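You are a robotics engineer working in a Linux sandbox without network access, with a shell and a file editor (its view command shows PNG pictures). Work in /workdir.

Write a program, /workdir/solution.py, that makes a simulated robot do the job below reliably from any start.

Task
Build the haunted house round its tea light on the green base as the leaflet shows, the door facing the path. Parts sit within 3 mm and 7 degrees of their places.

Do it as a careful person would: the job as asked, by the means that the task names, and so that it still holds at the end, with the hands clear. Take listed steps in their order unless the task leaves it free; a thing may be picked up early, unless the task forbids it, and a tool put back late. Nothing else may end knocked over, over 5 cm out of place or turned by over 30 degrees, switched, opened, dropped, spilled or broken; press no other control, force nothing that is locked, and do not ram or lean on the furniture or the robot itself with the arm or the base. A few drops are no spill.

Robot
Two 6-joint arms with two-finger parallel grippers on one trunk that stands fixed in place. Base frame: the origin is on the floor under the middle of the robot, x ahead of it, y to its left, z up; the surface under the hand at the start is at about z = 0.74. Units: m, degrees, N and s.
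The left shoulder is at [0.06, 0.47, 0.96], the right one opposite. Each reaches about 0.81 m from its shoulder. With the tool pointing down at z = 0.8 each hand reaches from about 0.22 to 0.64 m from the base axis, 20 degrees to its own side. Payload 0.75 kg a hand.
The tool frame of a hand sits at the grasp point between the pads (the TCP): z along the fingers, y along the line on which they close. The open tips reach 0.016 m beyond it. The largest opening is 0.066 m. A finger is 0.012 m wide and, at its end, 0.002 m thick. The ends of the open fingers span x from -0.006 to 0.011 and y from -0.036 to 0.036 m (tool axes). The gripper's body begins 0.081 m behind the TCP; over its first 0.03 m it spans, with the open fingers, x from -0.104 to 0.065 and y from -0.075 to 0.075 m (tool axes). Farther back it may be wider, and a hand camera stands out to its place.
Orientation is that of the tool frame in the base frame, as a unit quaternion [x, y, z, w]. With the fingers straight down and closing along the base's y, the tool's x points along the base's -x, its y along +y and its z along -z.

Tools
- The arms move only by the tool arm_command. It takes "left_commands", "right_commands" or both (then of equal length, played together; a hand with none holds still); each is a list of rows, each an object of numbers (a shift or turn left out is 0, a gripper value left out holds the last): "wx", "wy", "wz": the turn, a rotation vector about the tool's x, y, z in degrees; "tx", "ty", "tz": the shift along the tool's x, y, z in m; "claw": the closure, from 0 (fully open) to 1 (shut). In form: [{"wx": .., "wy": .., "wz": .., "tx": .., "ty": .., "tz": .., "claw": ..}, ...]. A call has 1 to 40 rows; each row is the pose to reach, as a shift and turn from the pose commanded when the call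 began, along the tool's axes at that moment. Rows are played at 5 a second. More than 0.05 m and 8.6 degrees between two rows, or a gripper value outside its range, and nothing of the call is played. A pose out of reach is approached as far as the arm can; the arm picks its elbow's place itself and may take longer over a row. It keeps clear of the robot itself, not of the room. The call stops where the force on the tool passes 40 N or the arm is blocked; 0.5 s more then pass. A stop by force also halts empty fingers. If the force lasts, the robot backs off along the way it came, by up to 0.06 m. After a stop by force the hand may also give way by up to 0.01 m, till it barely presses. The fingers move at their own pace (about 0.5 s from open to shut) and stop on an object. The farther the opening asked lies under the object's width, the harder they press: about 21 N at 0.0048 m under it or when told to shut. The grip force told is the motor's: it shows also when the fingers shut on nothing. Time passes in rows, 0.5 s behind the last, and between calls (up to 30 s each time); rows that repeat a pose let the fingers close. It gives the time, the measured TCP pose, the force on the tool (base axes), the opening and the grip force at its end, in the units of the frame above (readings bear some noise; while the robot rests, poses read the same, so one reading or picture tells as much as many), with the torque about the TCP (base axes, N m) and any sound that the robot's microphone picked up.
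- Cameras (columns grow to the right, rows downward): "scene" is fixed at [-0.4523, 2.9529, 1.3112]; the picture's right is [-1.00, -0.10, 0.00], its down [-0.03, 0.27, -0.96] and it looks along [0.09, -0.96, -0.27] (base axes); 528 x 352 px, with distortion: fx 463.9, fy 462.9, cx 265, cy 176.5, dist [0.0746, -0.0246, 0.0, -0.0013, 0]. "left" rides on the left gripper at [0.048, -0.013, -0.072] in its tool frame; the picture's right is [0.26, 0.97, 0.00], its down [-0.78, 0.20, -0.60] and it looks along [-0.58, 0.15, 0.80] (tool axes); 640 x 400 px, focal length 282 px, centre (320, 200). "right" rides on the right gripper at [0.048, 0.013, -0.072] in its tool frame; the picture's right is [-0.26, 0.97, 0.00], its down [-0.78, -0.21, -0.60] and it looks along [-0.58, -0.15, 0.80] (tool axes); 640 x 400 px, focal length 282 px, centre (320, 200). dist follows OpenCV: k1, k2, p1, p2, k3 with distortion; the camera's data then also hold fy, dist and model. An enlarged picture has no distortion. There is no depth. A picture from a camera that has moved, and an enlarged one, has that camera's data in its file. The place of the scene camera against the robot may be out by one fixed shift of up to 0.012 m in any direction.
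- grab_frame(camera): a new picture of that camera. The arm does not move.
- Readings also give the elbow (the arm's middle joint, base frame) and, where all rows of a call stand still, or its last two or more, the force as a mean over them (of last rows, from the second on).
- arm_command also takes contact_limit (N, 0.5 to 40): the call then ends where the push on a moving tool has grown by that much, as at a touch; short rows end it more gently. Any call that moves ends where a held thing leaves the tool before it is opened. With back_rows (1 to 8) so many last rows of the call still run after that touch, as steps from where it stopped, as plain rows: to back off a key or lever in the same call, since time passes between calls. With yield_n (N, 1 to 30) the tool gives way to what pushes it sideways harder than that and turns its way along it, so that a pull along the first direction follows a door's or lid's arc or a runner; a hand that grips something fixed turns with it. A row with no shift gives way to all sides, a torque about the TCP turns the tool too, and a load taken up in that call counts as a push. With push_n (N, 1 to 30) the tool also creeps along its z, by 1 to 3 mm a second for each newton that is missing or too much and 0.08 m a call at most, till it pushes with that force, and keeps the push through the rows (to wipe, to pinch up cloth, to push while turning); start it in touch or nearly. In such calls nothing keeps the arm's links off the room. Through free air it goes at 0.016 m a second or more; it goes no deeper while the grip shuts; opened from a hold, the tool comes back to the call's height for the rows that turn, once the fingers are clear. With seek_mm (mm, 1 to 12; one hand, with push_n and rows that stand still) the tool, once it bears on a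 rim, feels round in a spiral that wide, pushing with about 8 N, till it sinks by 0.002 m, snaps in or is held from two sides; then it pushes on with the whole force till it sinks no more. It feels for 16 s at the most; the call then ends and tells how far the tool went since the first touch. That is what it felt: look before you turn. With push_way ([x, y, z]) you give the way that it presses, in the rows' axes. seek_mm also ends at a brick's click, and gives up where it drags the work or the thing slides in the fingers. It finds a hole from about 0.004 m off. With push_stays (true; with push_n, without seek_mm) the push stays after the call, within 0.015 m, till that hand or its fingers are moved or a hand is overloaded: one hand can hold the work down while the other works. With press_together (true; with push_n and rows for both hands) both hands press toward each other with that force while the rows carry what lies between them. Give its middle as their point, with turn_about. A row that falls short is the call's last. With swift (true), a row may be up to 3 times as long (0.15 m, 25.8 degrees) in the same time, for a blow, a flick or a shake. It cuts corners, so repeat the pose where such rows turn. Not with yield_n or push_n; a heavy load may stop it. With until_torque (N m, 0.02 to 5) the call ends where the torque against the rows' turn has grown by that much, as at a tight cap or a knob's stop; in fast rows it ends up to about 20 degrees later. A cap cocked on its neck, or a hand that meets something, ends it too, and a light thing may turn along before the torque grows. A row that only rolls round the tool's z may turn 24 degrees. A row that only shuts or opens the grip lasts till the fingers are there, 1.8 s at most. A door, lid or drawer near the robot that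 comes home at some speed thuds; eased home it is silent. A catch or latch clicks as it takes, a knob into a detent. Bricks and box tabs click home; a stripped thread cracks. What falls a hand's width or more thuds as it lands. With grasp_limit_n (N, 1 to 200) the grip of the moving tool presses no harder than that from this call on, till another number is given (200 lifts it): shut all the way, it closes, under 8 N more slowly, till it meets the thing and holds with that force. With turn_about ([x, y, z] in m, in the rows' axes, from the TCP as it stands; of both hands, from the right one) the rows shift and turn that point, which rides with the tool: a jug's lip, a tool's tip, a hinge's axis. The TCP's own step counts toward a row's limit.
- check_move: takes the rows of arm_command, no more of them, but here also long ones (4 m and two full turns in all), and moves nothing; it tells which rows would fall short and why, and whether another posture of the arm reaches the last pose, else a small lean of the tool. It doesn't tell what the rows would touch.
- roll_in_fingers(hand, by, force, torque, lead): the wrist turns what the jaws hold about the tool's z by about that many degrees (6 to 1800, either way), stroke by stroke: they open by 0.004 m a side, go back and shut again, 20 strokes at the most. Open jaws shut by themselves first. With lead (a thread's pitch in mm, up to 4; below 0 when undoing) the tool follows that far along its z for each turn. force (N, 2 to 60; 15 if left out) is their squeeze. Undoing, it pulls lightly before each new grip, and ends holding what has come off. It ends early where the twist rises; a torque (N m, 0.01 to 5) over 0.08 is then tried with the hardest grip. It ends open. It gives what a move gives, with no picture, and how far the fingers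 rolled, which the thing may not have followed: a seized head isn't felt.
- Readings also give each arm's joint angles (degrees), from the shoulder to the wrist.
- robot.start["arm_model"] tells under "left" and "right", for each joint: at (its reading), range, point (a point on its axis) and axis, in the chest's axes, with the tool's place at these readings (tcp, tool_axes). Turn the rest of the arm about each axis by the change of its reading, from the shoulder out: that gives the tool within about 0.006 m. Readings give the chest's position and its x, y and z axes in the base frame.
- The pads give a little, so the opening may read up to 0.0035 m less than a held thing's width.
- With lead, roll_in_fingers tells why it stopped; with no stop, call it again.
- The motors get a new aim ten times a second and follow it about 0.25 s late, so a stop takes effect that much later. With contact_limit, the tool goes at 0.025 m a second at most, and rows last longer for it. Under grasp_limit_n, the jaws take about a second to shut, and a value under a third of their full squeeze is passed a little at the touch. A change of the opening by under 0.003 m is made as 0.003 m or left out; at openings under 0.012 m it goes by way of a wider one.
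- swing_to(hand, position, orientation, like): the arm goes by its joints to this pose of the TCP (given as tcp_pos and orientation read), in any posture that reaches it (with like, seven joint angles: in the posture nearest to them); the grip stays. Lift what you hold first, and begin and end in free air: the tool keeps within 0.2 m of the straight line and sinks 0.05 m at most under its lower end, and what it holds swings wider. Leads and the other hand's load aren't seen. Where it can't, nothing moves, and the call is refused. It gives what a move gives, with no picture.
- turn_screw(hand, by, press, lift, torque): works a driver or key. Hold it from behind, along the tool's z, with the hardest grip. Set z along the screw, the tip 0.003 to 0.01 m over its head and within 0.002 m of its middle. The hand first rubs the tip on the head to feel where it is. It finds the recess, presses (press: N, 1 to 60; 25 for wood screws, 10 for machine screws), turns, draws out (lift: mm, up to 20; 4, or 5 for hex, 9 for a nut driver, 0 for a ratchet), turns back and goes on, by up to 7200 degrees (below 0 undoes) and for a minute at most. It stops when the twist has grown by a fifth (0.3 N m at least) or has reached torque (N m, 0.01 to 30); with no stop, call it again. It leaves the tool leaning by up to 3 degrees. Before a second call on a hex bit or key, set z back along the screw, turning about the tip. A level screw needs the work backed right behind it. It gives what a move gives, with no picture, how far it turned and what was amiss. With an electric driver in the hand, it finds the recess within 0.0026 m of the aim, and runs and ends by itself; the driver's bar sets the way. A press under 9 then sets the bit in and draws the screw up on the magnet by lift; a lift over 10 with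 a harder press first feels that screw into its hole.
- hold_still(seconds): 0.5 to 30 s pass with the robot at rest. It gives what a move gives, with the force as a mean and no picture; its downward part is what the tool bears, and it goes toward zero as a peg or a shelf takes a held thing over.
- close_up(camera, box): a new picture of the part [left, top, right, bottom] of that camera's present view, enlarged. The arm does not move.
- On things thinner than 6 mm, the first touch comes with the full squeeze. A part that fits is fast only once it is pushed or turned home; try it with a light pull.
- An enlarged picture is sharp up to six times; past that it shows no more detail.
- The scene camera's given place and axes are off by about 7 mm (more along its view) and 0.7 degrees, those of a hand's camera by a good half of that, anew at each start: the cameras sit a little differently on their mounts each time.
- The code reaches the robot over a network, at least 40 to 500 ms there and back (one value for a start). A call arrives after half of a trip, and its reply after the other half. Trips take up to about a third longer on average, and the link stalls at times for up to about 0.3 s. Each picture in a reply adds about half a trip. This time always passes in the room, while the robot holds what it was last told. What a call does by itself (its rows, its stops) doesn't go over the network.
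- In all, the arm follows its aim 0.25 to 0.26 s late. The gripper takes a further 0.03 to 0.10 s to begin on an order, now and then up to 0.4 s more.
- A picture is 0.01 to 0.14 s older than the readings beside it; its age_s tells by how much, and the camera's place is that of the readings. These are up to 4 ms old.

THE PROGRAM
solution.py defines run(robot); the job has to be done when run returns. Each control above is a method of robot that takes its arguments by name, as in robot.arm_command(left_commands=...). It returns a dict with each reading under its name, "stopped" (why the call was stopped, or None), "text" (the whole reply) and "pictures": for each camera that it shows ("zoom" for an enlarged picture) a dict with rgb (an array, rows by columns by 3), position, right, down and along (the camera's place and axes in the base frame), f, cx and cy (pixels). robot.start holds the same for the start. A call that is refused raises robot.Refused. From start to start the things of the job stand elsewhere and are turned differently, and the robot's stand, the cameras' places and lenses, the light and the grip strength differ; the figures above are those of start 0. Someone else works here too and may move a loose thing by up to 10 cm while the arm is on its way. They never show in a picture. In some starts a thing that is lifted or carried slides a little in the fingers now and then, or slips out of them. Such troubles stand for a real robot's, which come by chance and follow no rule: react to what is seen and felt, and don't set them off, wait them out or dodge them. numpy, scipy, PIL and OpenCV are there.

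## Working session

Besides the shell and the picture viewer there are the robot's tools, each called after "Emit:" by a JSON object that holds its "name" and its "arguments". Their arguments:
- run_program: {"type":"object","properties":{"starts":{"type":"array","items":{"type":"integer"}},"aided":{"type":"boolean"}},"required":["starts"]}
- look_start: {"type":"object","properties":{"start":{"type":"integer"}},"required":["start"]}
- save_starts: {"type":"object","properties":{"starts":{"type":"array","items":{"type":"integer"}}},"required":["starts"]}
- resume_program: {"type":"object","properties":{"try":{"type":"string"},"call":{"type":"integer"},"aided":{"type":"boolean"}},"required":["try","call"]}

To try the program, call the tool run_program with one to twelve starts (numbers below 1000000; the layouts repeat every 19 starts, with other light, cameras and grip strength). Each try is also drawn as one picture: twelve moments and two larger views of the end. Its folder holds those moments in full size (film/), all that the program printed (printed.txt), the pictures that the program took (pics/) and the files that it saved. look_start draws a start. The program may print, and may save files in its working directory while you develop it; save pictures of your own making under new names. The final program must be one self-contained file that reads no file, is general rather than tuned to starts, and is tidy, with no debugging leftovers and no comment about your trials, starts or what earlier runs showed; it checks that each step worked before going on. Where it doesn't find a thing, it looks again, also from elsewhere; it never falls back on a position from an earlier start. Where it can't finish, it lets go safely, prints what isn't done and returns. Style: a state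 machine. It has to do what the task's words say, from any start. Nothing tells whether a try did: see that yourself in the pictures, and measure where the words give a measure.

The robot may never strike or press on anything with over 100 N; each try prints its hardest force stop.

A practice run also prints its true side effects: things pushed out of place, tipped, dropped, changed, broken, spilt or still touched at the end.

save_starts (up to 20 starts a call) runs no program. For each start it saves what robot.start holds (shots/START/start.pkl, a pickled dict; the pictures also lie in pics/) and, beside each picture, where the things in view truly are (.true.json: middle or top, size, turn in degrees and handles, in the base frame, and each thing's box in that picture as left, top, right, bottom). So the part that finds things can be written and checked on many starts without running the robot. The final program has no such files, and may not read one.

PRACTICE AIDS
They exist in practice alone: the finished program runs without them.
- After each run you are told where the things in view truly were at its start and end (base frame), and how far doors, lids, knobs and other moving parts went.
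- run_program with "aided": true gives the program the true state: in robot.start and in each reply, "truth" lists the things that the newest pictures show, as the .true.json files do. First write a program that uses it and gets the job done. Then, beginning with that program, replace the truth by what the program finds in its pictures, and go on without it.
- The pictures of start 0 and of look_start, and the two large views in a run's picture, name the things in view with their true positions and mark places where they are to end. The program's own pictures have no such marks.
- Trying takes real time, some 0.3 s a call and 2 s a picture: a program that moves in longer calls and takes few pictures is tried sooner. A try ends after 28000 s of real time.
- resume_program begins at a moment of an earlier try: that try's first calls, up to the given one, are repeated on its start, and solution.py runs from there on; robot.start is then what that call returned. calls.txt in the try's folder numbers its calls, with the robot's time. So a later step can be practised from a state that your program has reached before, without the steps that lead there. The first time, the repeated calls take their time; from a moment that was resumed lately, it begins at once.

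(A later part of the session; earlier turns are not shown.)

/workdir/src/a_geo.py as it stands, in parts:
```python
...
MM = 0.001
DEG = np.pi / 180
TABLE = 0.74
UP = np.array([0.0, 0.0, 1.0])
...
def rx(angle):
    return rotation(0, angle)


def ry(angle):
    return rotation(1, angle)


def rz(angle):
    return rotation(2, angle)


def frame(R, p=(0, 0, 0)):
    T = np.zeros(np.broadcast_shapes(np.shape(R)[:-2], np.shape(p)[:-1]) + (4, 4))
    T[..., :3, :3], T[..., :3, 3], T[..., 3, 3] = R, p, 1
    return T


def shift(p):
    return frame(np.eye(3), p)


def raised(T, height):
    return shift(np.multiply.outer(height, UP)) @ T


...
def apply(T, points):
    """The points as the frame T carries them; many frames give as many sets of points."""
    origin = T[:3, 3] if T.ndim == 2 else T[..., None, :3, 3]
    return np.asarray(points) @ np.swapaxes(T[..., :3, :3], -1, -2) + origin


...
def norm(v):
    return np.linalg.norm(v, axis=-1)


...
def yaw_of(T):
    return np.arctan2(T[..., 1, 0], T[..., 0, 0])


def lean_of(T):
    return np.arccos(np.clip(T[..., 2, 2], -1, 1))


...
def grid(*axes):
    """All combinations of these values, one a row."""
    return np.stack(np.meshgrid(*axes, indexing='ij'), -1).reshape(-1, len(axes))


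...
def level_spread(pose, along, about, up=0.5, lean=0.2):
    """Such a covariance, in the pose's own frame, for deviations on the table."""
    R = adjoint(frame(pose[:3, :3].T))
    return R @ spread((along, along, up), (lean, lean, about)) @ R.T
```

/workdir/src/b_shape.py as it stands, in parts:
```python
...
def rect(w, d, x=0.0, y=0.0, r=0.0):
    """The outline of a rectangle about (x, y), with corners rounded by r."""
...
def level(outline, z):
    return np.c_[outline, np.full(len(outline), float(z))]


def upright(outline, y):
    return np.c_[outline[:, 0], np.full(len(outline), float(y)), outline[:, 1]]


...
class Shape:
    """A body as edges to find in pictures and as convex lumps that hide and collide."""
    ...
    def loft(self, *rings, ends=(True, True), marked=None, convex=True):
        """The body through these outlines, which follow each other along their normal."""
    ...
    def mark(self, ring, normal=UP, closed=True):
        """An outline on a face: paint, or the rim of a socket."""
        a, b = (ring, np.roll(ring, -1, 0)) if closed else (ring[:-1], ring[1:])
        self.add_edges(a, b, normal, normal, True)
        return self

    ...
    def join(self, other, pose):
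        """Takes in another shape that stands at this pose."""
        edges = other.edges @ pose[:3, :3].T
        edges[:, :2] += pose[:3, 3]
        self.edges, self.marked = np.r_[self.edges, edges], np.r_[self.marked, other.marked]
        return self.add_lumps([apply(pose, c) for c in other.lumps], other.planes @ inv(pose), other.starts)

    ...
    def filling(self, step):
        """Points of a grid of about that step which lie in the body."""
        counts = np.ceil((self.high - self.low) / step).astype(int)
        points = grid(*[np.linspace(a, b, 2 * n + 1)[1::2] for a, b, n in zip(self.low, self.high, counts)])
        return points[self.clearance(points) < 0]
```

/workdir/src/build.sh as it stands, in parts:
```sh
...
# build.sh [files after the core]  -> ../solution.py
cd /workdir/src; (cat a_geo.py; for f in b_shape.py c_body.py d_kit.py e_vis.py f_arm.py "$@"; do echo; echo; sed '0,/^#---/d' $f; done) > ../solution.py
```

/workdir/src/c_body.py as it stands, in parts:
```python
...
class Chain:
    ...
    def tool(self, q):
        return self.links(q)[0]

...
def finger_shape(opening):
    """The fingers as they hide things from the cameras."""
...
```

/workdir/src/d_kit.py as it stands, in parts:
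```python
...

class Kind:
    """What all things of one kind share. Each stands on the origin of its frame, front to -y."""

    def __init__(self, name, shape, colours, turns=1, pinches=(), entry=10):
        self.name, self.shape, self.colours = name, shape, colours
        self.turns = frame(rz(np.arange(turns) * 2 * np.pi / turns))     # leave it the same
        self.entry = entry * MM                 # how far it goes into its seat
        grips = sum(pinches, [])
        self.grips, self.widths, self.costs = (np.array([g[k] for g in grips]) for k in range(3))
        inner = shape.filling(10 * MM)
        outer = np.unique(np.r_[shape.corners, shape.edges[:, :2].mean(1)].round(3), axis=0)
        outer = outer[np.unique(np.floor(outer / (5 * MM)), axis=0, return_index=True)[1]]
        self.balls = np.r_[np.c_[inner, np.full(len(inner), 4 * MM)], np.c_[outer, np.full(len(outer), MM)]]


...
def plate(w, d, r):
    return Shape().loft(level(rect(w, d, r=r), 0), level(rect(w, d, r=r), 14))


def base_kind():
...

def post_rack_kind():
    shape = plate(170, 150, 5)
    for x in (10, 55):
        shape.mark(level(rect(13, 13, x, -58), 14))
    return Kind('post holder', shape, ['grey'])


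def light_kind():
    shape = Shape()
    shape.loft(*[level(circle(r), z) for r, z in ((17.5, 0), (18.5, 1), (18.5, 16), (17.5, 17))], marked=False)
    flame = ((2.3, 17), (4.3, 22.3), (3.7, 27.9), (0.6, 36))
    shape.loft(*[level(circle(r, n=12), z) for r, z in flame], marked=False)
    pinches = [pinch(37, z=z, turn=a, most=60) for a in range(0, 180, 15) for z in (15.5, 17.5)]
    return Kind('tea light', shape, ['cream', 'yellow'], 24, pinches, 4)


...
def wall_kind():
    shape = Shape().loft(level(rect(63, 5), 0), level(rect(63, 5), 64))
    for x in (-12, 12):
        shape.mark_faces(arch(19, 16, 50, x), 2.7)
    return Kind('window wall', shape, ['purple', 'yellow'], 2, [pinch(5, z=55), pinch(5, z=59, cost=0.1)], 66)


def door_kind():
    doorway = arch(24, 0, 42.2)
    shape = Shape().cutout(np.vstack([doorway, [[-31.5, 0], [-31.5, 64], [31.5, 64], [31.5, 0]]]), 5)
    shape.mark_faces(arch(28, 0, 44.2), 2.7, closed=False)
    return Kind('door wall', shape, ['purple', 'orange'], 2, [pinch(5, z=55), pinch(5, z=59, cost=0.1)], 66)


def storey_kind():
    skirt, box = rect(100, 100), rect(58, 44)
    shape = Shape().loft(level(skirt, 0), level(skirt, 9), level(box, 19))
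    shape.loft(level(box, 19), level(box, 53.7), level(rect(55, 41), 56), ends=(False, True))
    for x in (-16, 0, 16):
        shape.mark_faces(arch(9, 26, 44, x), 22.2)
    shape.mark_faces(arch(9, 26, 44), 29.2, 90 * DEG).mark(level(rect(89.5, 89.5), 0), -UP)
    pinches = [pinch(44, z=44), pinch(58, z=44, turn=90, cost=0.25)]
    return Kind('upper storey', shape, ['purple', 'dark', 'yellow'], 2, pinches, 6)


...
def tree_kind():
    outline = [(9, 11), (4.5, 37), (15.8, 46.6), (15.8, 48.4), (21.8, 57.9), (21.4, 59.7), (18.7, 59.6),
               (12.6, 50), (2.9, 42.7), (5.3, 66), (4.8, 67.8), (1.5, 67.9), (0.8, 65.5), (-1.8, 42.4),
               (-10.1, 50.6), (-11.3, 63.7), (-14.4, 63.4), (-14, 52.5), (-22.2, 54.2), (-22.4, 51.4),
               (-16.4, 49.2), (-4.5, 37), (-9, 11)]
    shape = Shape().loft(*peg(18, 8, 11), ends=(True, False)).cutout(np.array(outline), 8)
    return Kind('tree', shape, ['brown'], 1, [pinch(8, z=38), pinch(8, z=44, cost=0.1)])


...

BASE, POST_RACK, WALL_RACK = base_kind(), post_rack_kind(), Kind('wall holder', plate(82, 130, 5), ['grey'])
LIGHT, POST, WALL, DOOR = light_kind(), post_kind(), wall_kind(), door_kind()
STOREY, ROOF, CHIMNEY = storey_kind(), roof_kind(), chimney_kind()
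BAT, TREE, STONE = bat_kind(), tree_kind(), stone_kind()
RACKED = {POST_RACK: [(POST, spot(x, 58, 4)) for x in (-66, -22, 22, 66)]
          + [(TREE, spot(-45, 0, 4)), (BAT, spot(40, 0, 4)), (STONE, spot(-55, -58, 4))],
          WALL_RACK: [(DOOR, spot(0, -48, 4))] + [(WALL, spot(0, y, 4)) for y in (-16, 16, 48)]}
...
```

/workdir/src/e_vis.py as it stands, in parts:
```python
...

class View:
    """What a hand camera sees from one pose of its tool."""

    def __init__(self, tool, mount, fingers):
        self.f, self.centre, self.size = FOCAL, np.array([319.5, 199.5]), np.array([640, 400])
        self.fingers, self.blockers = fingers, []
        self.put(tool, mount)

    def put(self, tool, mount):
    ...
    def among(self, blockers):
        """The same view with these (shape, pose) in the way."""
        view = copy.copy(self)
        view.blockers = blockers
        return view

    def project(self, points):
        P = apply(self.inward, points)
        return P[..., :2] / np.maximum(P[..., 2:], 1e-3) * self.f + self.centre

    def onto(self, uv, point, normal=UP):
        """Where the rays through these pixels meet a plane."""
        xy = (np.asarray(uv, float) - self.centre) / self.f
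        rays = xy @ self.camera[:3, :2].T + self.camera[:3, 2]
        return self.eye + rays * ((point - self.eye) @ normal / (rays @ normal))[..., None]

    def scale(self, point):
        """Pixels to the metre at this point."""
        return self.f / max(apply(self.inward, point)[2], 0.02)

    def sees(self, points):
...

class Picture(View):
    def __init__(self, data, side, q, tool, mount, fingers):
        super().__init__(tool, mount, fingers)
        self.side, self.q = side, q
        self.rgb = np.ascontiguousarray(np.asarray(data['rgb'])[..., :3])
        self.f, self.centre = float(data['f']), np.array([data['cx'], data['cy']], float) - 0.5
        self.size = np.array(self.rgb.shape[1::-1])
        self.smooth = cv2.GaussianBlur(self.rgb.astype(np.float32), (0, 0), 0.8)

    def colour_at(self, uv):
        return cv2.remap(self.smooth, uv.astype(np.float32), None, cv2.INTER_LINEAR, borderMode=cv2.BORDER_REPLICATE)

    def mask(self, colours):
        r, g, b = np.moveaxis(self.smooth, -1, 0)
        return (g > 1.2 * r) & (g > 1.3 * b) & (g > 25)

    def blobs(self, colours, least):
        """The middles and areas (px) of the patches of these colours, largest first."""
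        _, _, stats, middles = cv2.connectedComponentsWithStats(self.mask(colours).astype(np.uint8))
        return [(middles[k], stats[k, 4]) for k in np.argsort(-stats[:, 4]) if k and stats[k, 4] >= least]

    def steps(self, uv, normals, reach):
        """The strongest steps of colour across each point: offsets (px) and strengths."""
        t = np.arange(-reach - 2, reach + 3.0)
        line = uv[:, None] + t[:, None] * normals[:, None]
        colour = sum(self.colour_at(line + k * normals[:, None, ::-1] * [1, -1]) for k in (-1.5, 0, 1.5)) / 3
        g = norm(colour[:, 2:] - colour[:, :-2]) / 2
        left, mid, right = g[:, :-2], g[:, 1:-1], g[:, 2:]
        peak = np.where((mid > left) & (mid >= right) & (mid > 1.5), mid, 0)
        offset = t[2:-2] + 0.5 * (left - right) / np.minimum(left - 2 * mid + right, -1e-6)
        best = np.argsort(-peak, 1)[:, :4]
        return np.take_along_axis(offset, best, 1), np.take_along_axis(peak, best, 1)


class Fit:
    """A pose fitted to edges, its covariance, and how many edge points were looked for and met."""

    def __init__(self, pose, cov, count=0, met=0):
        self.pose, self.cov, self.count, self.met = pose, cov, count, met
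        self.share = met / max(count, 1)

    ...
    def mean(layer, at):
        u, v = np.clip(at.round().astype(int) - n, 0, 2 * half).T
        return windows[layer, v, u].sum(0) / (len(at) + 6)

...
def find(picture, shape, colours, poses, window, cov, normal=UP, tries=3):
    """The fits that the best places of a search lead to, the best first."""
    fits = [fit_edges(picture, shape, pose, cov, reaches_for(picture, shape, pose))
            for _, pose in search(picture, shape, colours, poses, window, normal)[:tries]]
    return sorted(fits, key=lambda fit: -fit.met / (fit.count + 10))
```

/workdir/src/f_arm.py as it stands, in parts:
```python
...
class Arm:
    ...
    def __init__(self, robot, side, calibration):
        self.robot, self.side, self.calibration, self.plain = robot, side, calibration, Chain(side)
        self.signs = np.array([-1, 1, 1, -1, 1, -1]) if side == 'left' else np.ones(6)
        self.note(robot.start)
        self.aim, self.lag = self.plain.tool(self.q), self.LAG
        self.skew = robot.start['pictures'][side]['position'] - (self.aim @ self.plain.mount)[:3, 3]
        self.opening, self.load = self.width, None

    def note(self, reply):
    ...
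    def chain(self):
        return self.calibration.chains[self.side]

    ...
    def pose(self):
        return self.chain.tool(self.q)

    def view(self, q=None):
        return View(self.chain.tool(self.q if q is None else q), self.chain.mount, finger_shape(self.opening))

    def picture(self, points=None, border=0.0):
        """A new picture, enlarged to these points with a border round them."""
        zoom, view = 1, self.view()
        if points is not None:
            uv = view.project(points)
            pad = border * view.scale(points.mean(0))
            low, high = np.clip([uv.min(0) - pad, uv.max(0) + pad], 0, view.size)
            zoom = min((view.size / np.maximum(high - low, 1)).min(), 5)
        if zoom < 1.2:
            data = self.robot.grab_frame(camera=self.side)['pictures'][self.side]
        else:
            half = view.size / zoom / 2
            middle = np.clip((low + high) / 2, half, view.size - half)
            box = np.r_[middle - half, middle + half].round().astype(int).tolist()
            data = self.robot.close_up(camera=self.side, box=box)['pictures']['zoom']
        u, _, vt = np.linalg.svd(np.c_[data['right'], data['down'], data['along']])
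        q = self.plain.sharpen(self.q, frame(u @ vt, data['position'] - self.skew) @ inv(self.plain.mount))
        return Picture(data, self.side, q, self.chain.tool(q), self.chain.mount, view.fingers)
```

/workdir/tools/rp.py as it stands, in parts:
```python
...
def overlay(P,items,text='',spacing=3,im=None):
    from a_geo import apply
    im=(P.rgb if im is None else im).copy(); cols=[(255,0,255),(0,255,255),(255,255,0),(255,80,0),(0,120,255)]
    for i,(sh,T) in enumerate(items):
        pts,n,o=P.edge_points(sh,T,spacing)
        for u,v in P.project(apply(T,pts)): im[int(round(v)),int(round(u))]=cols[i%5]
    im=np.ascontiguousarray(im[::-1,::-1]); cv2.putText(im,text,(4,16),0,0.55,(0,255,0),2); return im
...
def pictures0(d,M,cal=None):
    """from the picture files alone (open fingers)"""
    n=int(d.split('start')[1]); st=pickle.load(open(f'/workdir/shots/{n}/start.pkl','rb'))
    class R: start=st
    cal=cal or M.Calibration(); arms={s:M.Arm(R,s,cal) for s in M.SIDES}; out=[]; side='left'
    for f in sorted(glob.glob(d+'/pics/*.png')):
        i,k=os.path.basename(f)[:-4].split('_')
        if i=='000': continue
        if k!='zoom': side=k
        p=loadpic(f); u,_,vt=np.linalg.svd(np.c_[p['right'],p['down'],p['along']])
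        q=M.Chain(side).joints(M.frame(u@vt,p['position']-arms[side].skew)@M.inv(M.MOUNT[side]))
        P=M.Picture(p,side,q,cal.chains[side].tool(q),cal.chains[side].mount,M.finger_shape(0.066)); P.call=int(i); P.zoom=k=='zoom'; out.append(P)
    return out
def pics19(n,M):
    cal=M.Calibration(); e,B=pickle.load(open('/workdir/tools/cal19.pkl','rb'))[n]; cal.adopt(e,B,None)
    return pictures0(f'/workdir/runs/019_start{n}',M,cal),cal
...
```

```bash
cd /workdir/src && python - <<'EOF'
s=open('d_kit.py').read()
s=s.replace('''class Kind:
    """What all things of one kind share. Each stands on the origin of its frame, front to -y."""
''','''def resting_poses(shape, turns):
    """The ways in which the shape lies firmly on a table, over the origin; upright comes first."""
    centre, downs = shape.filling(shape.radius / 12).mean(0), [-UP]
    for plane in ConvexHull(shape.corners).equations:
        down, depth = plane[:3], -plane[:3] @ centre - plane[3]
        flat = (shape.corners - centre) @ laid(down).T
        support = cv2.convexHull(flat[flat[:, 2] < 0.4 * MM - depth, :2].astype(np.float32))
        if (cv2.pointPolygonTest(support, (0, 0), True) > 0.09 * depth + 0.5 * MM
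                and (turns[:, :3, :3] @ down @ np.transpose(downs)).max() < np.cos(12 * DEG)):
            downs.append(down)
    poses = [frame(laid(down)) @ shift(-shape.middle) for down in downs]
    return [raised(T, -apply(T, shape.corners)[:, 2].min()) for T in poses]


def laid(down):
    """A rotation that turns this direction down."""
    return ry(np.arccos(np.clip(-down[2], -1, 1))) @ rz(-np.arctan2(down[1], down[0]) * (abs(down[2]) < 0.999))


class Kind:
    """What all things of one kind share. Each stands on the origin of its frame, front to -y."""
''')
s=s.replace('''        inner = shape.filling(10 * MM)
''','''        self.rests = resting_poses(shape, self.turns) if colours else []
        inner = shape.filling(10 * MM)
''')
s=s.replace('''def post_rack_kind():''','''def leaflet_kind():
    sheet = Shape().loft(upright(rect(420, 297, 0, 148.5), 0), upright(rect(420, 297, 0, 148.5), 1))
    prints = [[(-194.5, 214.5), (-163.5, 239), (-107, 217), (-135, 191)], rect(88, 67.5, 150, 43, 5)]
    for outline in prints + [rect(400, 259.5, 0, 136), rect(200, 259.5, 0, 136), rect(400, 87, 0, 136.5)]:
        sheet.mark(upright(np.array(outline), 0), np.array([0.0, -1, 0]))
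    return Kind('leaflet', Shape().join(sheet, frame(rx(-30 * DEG), (0, 0, 5 * MM))), ['green', 'cream'])


def post_rack_kind():''')
s=s.replace("BASE, POST_RACK, WALL_RACK = base_kind(), post_rack_kind(), Kind('wall holder', plate(82, 130, 5), ['grey'])",
"BASE, SHEET = base_kind(), leaflet_kind()\nPOST_RACK, WALL_RACK = post_rack_kind(), Kind('wall holder', plate(82, 130, 5), ['grey'])")
s=s.replace("resting_poses(shape, self.turns) if colours else []","resting_poses(shape, self.turns) if grips else [np.eye(4)]")
s=s.replace("['cream', 'yellow'], 24","['cream', 'orange'], 24").replace("['purple', 'yellow'], 2","['purple', 'orange'], 2").replace("['purple', 'dark', 'yellow']","['purple', 'dark', 'orange']").replace("['brown'], 1","['brown'], 1")
open('d_kit.py','w').write(s)

s=open('e_vis.py').read()
s=s.replace('''class View:''','''# Hue (degrees), saturation and brightness of each colour, taking the table for white.
COLOURS = {'green': ((75, 130), (0.33, 1), (0.15, 9)), 'purple': ((240, 305), (0.24, 1), (0.1, 9)),
           'red': ((-15, 10), (0.42, 1), (0.2, 9)), 'brown': ((8, 35), (0.28, 1), (0.1, 0.7)),
           'orange': ((12, 60), (0.3, 1), (0.4, 9)), 'dark': ((-40, 320), (0, 0.5), (0, 0.45)),
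           'grey': ((-40, 320), (0, 0.2), (0.3, 0.8)), 'cream': ((-40, 320), (0, 0.3), (1.1, 9)),
           'table': ((-40, 320), (0, 0.17), (0.62, 1.25))}
WORKTOP = np.array([[0.2, -0.56], [0.78, 0.56]])


class View:''',1)
s=s.replace('''    def onto(self, uv, point, normal=UP):
        """Where the rays through these pixels meet a plane."""
        xy = (np.asarray(uv, float) - self.centre) / self.f
        rays = xy @ self.camera[:3, :2].T + self.camera[:3, 2]
        return self.eye + rays * ((point - self.eye) @ normal / (rays @ normal))[..., None]
''','''    def onto(self, uv, point, normal=UP):
        """Where the rays through these pixels meet a plane, or else end far off."""
        xy = (np.asarray(uv, float) - self.centre) / self.f
        rays = xy @ self.camera[:3, :2].T + self.camera[:3, 2]
        return self.eye + rays / np.maximum(rays @ normal / ((point - self.eye) @ normal), 0.5)[..., None]
''')
s=s.replace('''        """Pixels to the metre at this point."""
        return self.f / max(apply(self.inward, point)[2], 0.02)''','''        """Pixels to the metre at this point."""
        return self.f / np.maximum(apply(self.inward, point)[..., 2], 0.02)''')
a=s.index('class Picture'); b=s.index('    def steps')
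s=s[:a]+'''class Picture(View):
    def __init__(self, data, side, q, tool, mount, fingers, white):
        super().__init__(tool, mount, fingers)
        self.side, self.q = side, q
        self.rgb = np.ascontiguousarray(np.asarray(data['rgb'])[..., :3])
        self.f, self.centre = float(data['f']), np.array([data['cx'], data['cy']], float) - 0.5
        self.size = np.array(self.rgb.shape[1::-1])
        self.smooth = cv2.GaussianBlur(self.rgb.astype(np.float32), (0, 0), 0.8)
        self.white = self.table_colour(white)
        self.hsv = cv2.cvtColor(cv2.GaussianBlur(self.smooth, (0, 0), 0.8) / self.white, cv2.COLOR_RGB2HSV)
        self.hsv[self.hsv[..., 0] > 320, 0] -= 360

    def pixels(self, step):
        return np.stack(np.meshgrid(*[np.arange(step // 2, n, step) for n in self.size]), -1)

    def colour_at(self, uv):
        return cv2.remap(self.smooth, uv.astype(np.float32), None, cv2.INTER_LINEAR, borderMode=cv2.BORDER_REPLICATE)

    def table_colour(self, earlier):
        uv = self.pixels(8)
        at = self.onto(uv, UP * TABLE)[..., :2]
        colours = self.colour_at(uv)[((at > WORKTOP[0]) & (at < WORKTOP[1])).all(-1)]
        ratios = colours / earlier
        pale = colours[(ratios.min(1) > 0.7 * ratios.max(1)) & (ratios.max(1) > 0.55)]
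        return np.median(pale[pale.sum(1) >= np.median(pale.sum(1))], 0) if len(pale) > 200 else earlier

    def mask(self, colours):
        return np.any([cv2.inRange(self.hsv, *np.array(COLOURS[name], float).T) for name in colours], 0)

    def share_of(self, colours, uv):
        """How many of these pixels have one of the colours."""
        u, v = np.clip(uv.round().astype(int), 0, self.size - 1).T
        return self.mask(colours)[v, u].sum() / max(len(uv), 1)

    def hints(self, shape, colours, places):
        """The few among these places on the table where such a thing may stand, the likeliest first."""
        uv = self.pixels(4)
        free = self.sees(self.onto(uv, UP * TABLE).reshape(-1, 3)).reshape(uv.shape[:2]).astype(np.uint8)
        free = cv2.resize(cv2.erode(free, np.ones((3, 3))), tuple(self.size), interpolation=cv2.INTER_NEAREST)
        sums = np.dstack([cv2.integral(free), cv2.integral(free * self.mask(colours))])
        middles = places + UP * shape.middle[2]
        at, half = self.project(middles), 0.6 * shape.radius * self.scale(middles)[:, None]

        def box(half):
            (a, b), (c, d) = np.clip([at - half, at + half], 0, self.size).round().astype(int).transpose(0, 2, 1)
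            return sums[d, c] - sums[d, a] - sums[b, c] + sums[b, a]

        inner, ring = box(half), box(1.9 * half) - box(1.2 * half)
        score = inner[:, 1] / (inner[:, 0] + 1) - 1.5 * ring[:, 1] / (ring[:, 0] + 1)
        score[inner[:, 0] < 2.4 * half[:, 0] ** 2] = 0
        found = []
        while score.max() > 0.1 and len(found) < 3:
            found.append(places[score.argmax()])
            score[norm(places - found[-1]) < shape.radius] = 0
        return found

'''+s[b:]
open('e_vis.py','w').write(s)
s=open('f_arm.py').read()
s=s.replace("        return Picture(data, self.side, q, self.chain.tool(q), self.chain.mount, view.fingers)\n","""        picture = Picture(data, self.side, q, self.chain.tool(q), self.chain.mount, view.fingers, self.white)
        self.white = picture.white
        return picture
""")
s=s.replace("        self.opening, self.load = self.width, None\n","        self.opening, self.load, self.white = self.width, None, np.float32([185, 175, 165])\n")
open('f_arm.py','w').write(s)
s=open('../tools/rp.py').read()
s=s.replace("M.finger_shape(0.066));","M.finger_shape(0.066),arms[side].white); arms[side].white=P.white;")
open('../tools/rp.py','w').write(s)
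EOF
cd ../tools && cat > t8.py <<'EOF'
from rp import *
import f_arm as M,time
from f_arm import *
for k in (LIGHT,POST,WALL,DOOR,STOREY,ROOF,CHIMNEY,BAT,TREE,STONE): print(k.name,[(-r[2,:3]).round(2).tolist() for r in k.rests])
def whole(k):
    s=Shape().join(k.shape,np.eye(4))
    for c,T in RACKED.get(k,[]): s.join(c.shape,T)
    return s
SEED={WALL_RACK:['purple'],POST_RACK:['dark','brown'],STOREY:['purple','dark']}
places=level(grid(np.arange(.2,.8,.005),np.arange(-.56,.56,.005)),TABLE)
ims=[]
for n in (0,1,4,10,14,17):
    P,cal=pics19(n,M); P=[p for p in P if not p.zoom]; known=[(BASE,BASE.shape,cal.base)]; t0=time.time()
    for k,need in ((SHEET,1),(WALL_RACK,1),(POST_RACK,1),(STOREY,1),(ROOF,1),(LIGHT,1),(CHIMNEY,2)):
        sh=whole(k); col=SEED.get(k,k.colours); C=[]
        for i,p in enumerate(P):
            v=p.among([(s,T) for a,s,T in known])
            for at in v.hints(sh,col,places):
                yaws=np.radians(np.arange(-120,-59,10) if k is SHEET else np.arange(0,360/len(k.turns),12))
                poses=[shift(at)@frame(rz(a))@(shift(-sh.middle*[1,1,0])) for a in yaws]
                F=find(v,sh,k.colours+col,poses,0.5*sh.radius,level_spread(poses[0],30,10,1,2 if k is SHEET else 0.3))
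                if F: C.append((F[0].met/(F[0].count+20),i,F[0]))
        C.sort(key=lambda c:-c[0]); G=[]
        for c in C:
            g=next((g for g in G if norm(g[0][2].pose[:3,3]-c[2].pose[:3,3])<0.012),None)
            G.append([c]) if g is None else g.append(c)
        print(n,k.name,' | '.join(f"{(g[0][2].pose[:2,3]*1000).round()} {yaw_of(g[0][2].pose)/DEG:.0f} l{lean_of(g[0][2].pose)/DEG:.0f} "+','.join(f'{c[2].share:.2f}' for c in g[:4]) for g in G[:need+1]),len(C))
        known+=[(k,sh,g[0][2].pose) for g in G[:need]]
    print(time.time()-t0); ims+=[overlay(P[i],[(s,T) for a,s,T in known]) for i in (3,7)]
sheet(ims,3)
EOF
python t8.py
```

```text
tea light [[-0.0, -0.0, -1.0], [-0.53, -0.53, 0.67]]
post [[-0.0, -0.0, -1.0], [0.0, 1.0, -0.0], [0.0, -0.0, 1.0]]
window wall [[-0.0, -0.0, -1.0], [0.0, 1.0, -0.0]]
door wall [[-0.0, -0.0, -1.0], [0.0, -1.0, -0.0]]
upper storey [[-0.0, -0.0, -1.0], [0.0, 0.85, 0.53], [-0.91, -0.0, 0.43], [0.0, -0.0, 1.0]]
roof [[-0.0, -0.0, -1.0], [0.0, 0.83, 0.55], [1.0, -0.0, -0.0], [0.0, -0.0, 1.0]]
chimney [[-0.0, -0.0, -1.0], [-1.0, -0.0, -0.08], [0.0, -0.0, 1.0]]
bat [[-0.0, -0.0, -1.0], [0.95, -0.0, -0.32], [-0.95, -0.0, -0.32], [0.0, -1.0, -0.0], [0.0, 1.0, -0.0], [0.0, -0.0, 1.0]]
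tree [[-0.0, -0.0, -1.0], [0.97, -0.0, -0.23], [-0.96, -0.0, -0.26], [0.44, -0.0, 0.9], [0.0, -1.0, -0.0], [0.0, 1.0, -0.0]]
gravestone [[-0.0, -0.0, -1.0], [-1.0, 0.0, -0.0], [1.0, -0.0, -0.0], [0.0, 1.0, -0.0], [0.0, -1.0, -0.0]]
0 leaflet [717. -14.] -94 l2 0.81,0.82,0.80,0.75 | [  846. -1131.] -77 l2 0.73 18
0 wall holder [407. 211.] -103 l0 0.93,0.83,0.77,0.71 | [471. 197.] 77 l0 0.53,0.52 19
0 post holder [ 450. -249.] -91 l0 0.86,0.77,0.74,0.71 | [174. 165.] 8 l0 0.59 23
0 upper storey [564. 175.] 113 l0 0.90,0.89,0.82,0.81 | [299. 454.] 1 l0 0.70 22
0 roof [364. 328.] 34 l0 0.95,0.77,0.80 | [ 372. -297.] 90 l0 0.53 22
0 tea light [342.  35.] 12 l0 0.94,0.91,0.85,0.82 | [ 494. -533.] 1 l0 0.74,0.72 24
0 chimney [ 638. -191.] 38 l0 0.89,0.85,0.85,0.81 | [ 311. -324.] 62 l0 0.75 | [ 650. -188.] 9 l0 0.62 16
19.619209051132202
1 leaflet [718.  89.] -91 l2 0.81,0.80,0.77 | [723. 187.] -92 l2 0.79 10
1 wall holder [387. 260.] -75 l0 0.88,0.81,0.74 | [613. 292.] -10 l0 0.54,0.53 19
1 post holder [ 495. -158.] -78 l0 0.83,0.81,0.73,0.69 | [ 488. -127.] -78 l0 0.56 20
1 upper storey [606. 252.] 9 l0 0.93,0.92,0.90,0.89 | [418. 262.] 98 l0 0.65 20
1 roof [474. 373.] 20 l0 0.88,0.87 | [ 478. -419.] 55 l0 0.65,0.43 22
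1 tea light [367. 414.] 12 l0 0.87 | [ 491. -427.] -0 l0 0.77,0.74,0.63 23
1 chimney [ 292. -136.] 23 l0 0.80,0.85,0.85,0.85 | [664. -94.] 61 l0 0.85,0.84,0.85,0.85 | [ 674. -101.] 51 l0 1.00,0.89 19
17.90455436706543
4 leaflet [684. 113.] -85 l1 0.90,0.86,0.87,0.82 | [ 736. -650.] -83 l5 0.76 15
4 wall holder [440. 339.] -98 l0 0.90,0.87 | [630. 440.] -166 l0 0.51,0.51,0.27 19
4 post holder [ 451. -119.] -65 l0 0.84,0.76,0.75,0.74 | [ 177. -225.] 91 l0 0.59 22
4 upper storey [633. 455.] 109 l0 0.92,0.90,0.85,0.82 | [313. 467.] 6 l0 0.66,0.63 20
4 roof [ 816. -477.] 3 l0 0.54 | [240. 250.] 98 l0 0.47 24
4 tea light [340. 140.] 1 l0 0.92,0.89,0.88,0.97 | [ 494. -374.] 12 l0 0.76,0.65 23
4 chimney [625.  58.] -14 l0 0.92,0.92,0.91,0.89 | [639.  51.] 55 l0 0.68 | [ 389. -233.] 24 l0 0.64 18
11.79579472541809
10 leaflet [680.  80.] -91 l1 0.85,0.84,0.82,0.78 | [688. 186.] -95 l4 0.76 17
10 wall holder [378. 301.] -82 l0 0.83,0.81 | [600. 324.] -30 l0 0.58 16
10 post holder [ 568. -119.] -75 l0 0.79,0.79,0.77,0.75 | [685. -96.] 98 l0 0.56 23
10 upper storey [579. 304.] 61 l0 0.92,0.83,0.82,0.79 | [224. -24.] 91 l0 0.68 23
10 roof [659. 438.] 140 l0 0.91,0.83 | [ 805. -479.] 172 l0 0.61 21
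10 tea light [393. 400.] 11 l0 0.95,0.92 | [ 489. -378.] 11 l0 0.64,0.68,0.84 19
10 chimney [412. -49.] 94 l0 0.90,0.83,0.85,0.86 | [ 428. -276.] 45 l0 0.86,0.89,0.79,0.79 9
14.117412090301514
14 leaflet [678.  62.] -92 l2 0.87,0.84,0.84,0.83 | [678. 163.] -91 l1 0.70 17
14 wall holder [428. 247.] -80 l0 0.87,0.86,0.72,0.67 | [459. 252.] -80 l0 0.65 20
14 post holder [ 310. -150.] -99 l0 0.75,0.75,0.72,0.50 | [648. 658.] 73 l0 0.53 21
14 upper storey [570. 191.] 82 l0 0.93,0.91,0.90,0.84 | [ 342. -386.] 85 l0 0.62 21
14 roof [372.  96.] 3 l0 0.96,0.93,0.89,0.88 | [384.  97.] 3 l0 0.62 20
14 tea light [ 438. -484.] 0 l0 0.74 | [ 339. -488.] 12 l0 0.67 21
14 chimney [396.  -4.] 12 l0 0.86,0.84,0.90,0.86 | [358.  11.] 70 l0 0.87,0.82,0.79,0.82 | [246. 511.] 25 l0 0.77,0.74 11
17.540616035461426
17 leaflet [706.  41.] -92 l2 0.84,0.86,0.72,0.71 | [705. -62.] -90 l1 0.81 16
17 wall holder [379. 233.] -112 l0 0.86,0.82,0.75,0.72 | [583. 164.] -137 l0 0.55 19
17 post holder [ 429. -234.] -101 l0 0.87,0.84,0.72,0.62 | [180. 225.] -94 l0 0.59 22
17 upper storey [602. 179.] 40 l0 0.90,0.93,0.91,0.92 | [510. 305.] 116 l0 0.77 23
17 roof [534. 324.] 118 l0 0.92,0.88,0.79,0.72 | [272. 465.] -178 l0 0.68 24
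17 tea light [355. -34.] 12 l0 0.96,0.89,0.83 | [ 490. -528.] 1 l0 0.78,0.69 23
17 chimney [ 699. -264.] 69 l0 0.90,0.90,0.77,0.82 | [ 571. -326.] 76 l0 0.85,0.83,0.83,0.87 | [309. 413.] 77 l0 0.64 17
16.29914951324463
```

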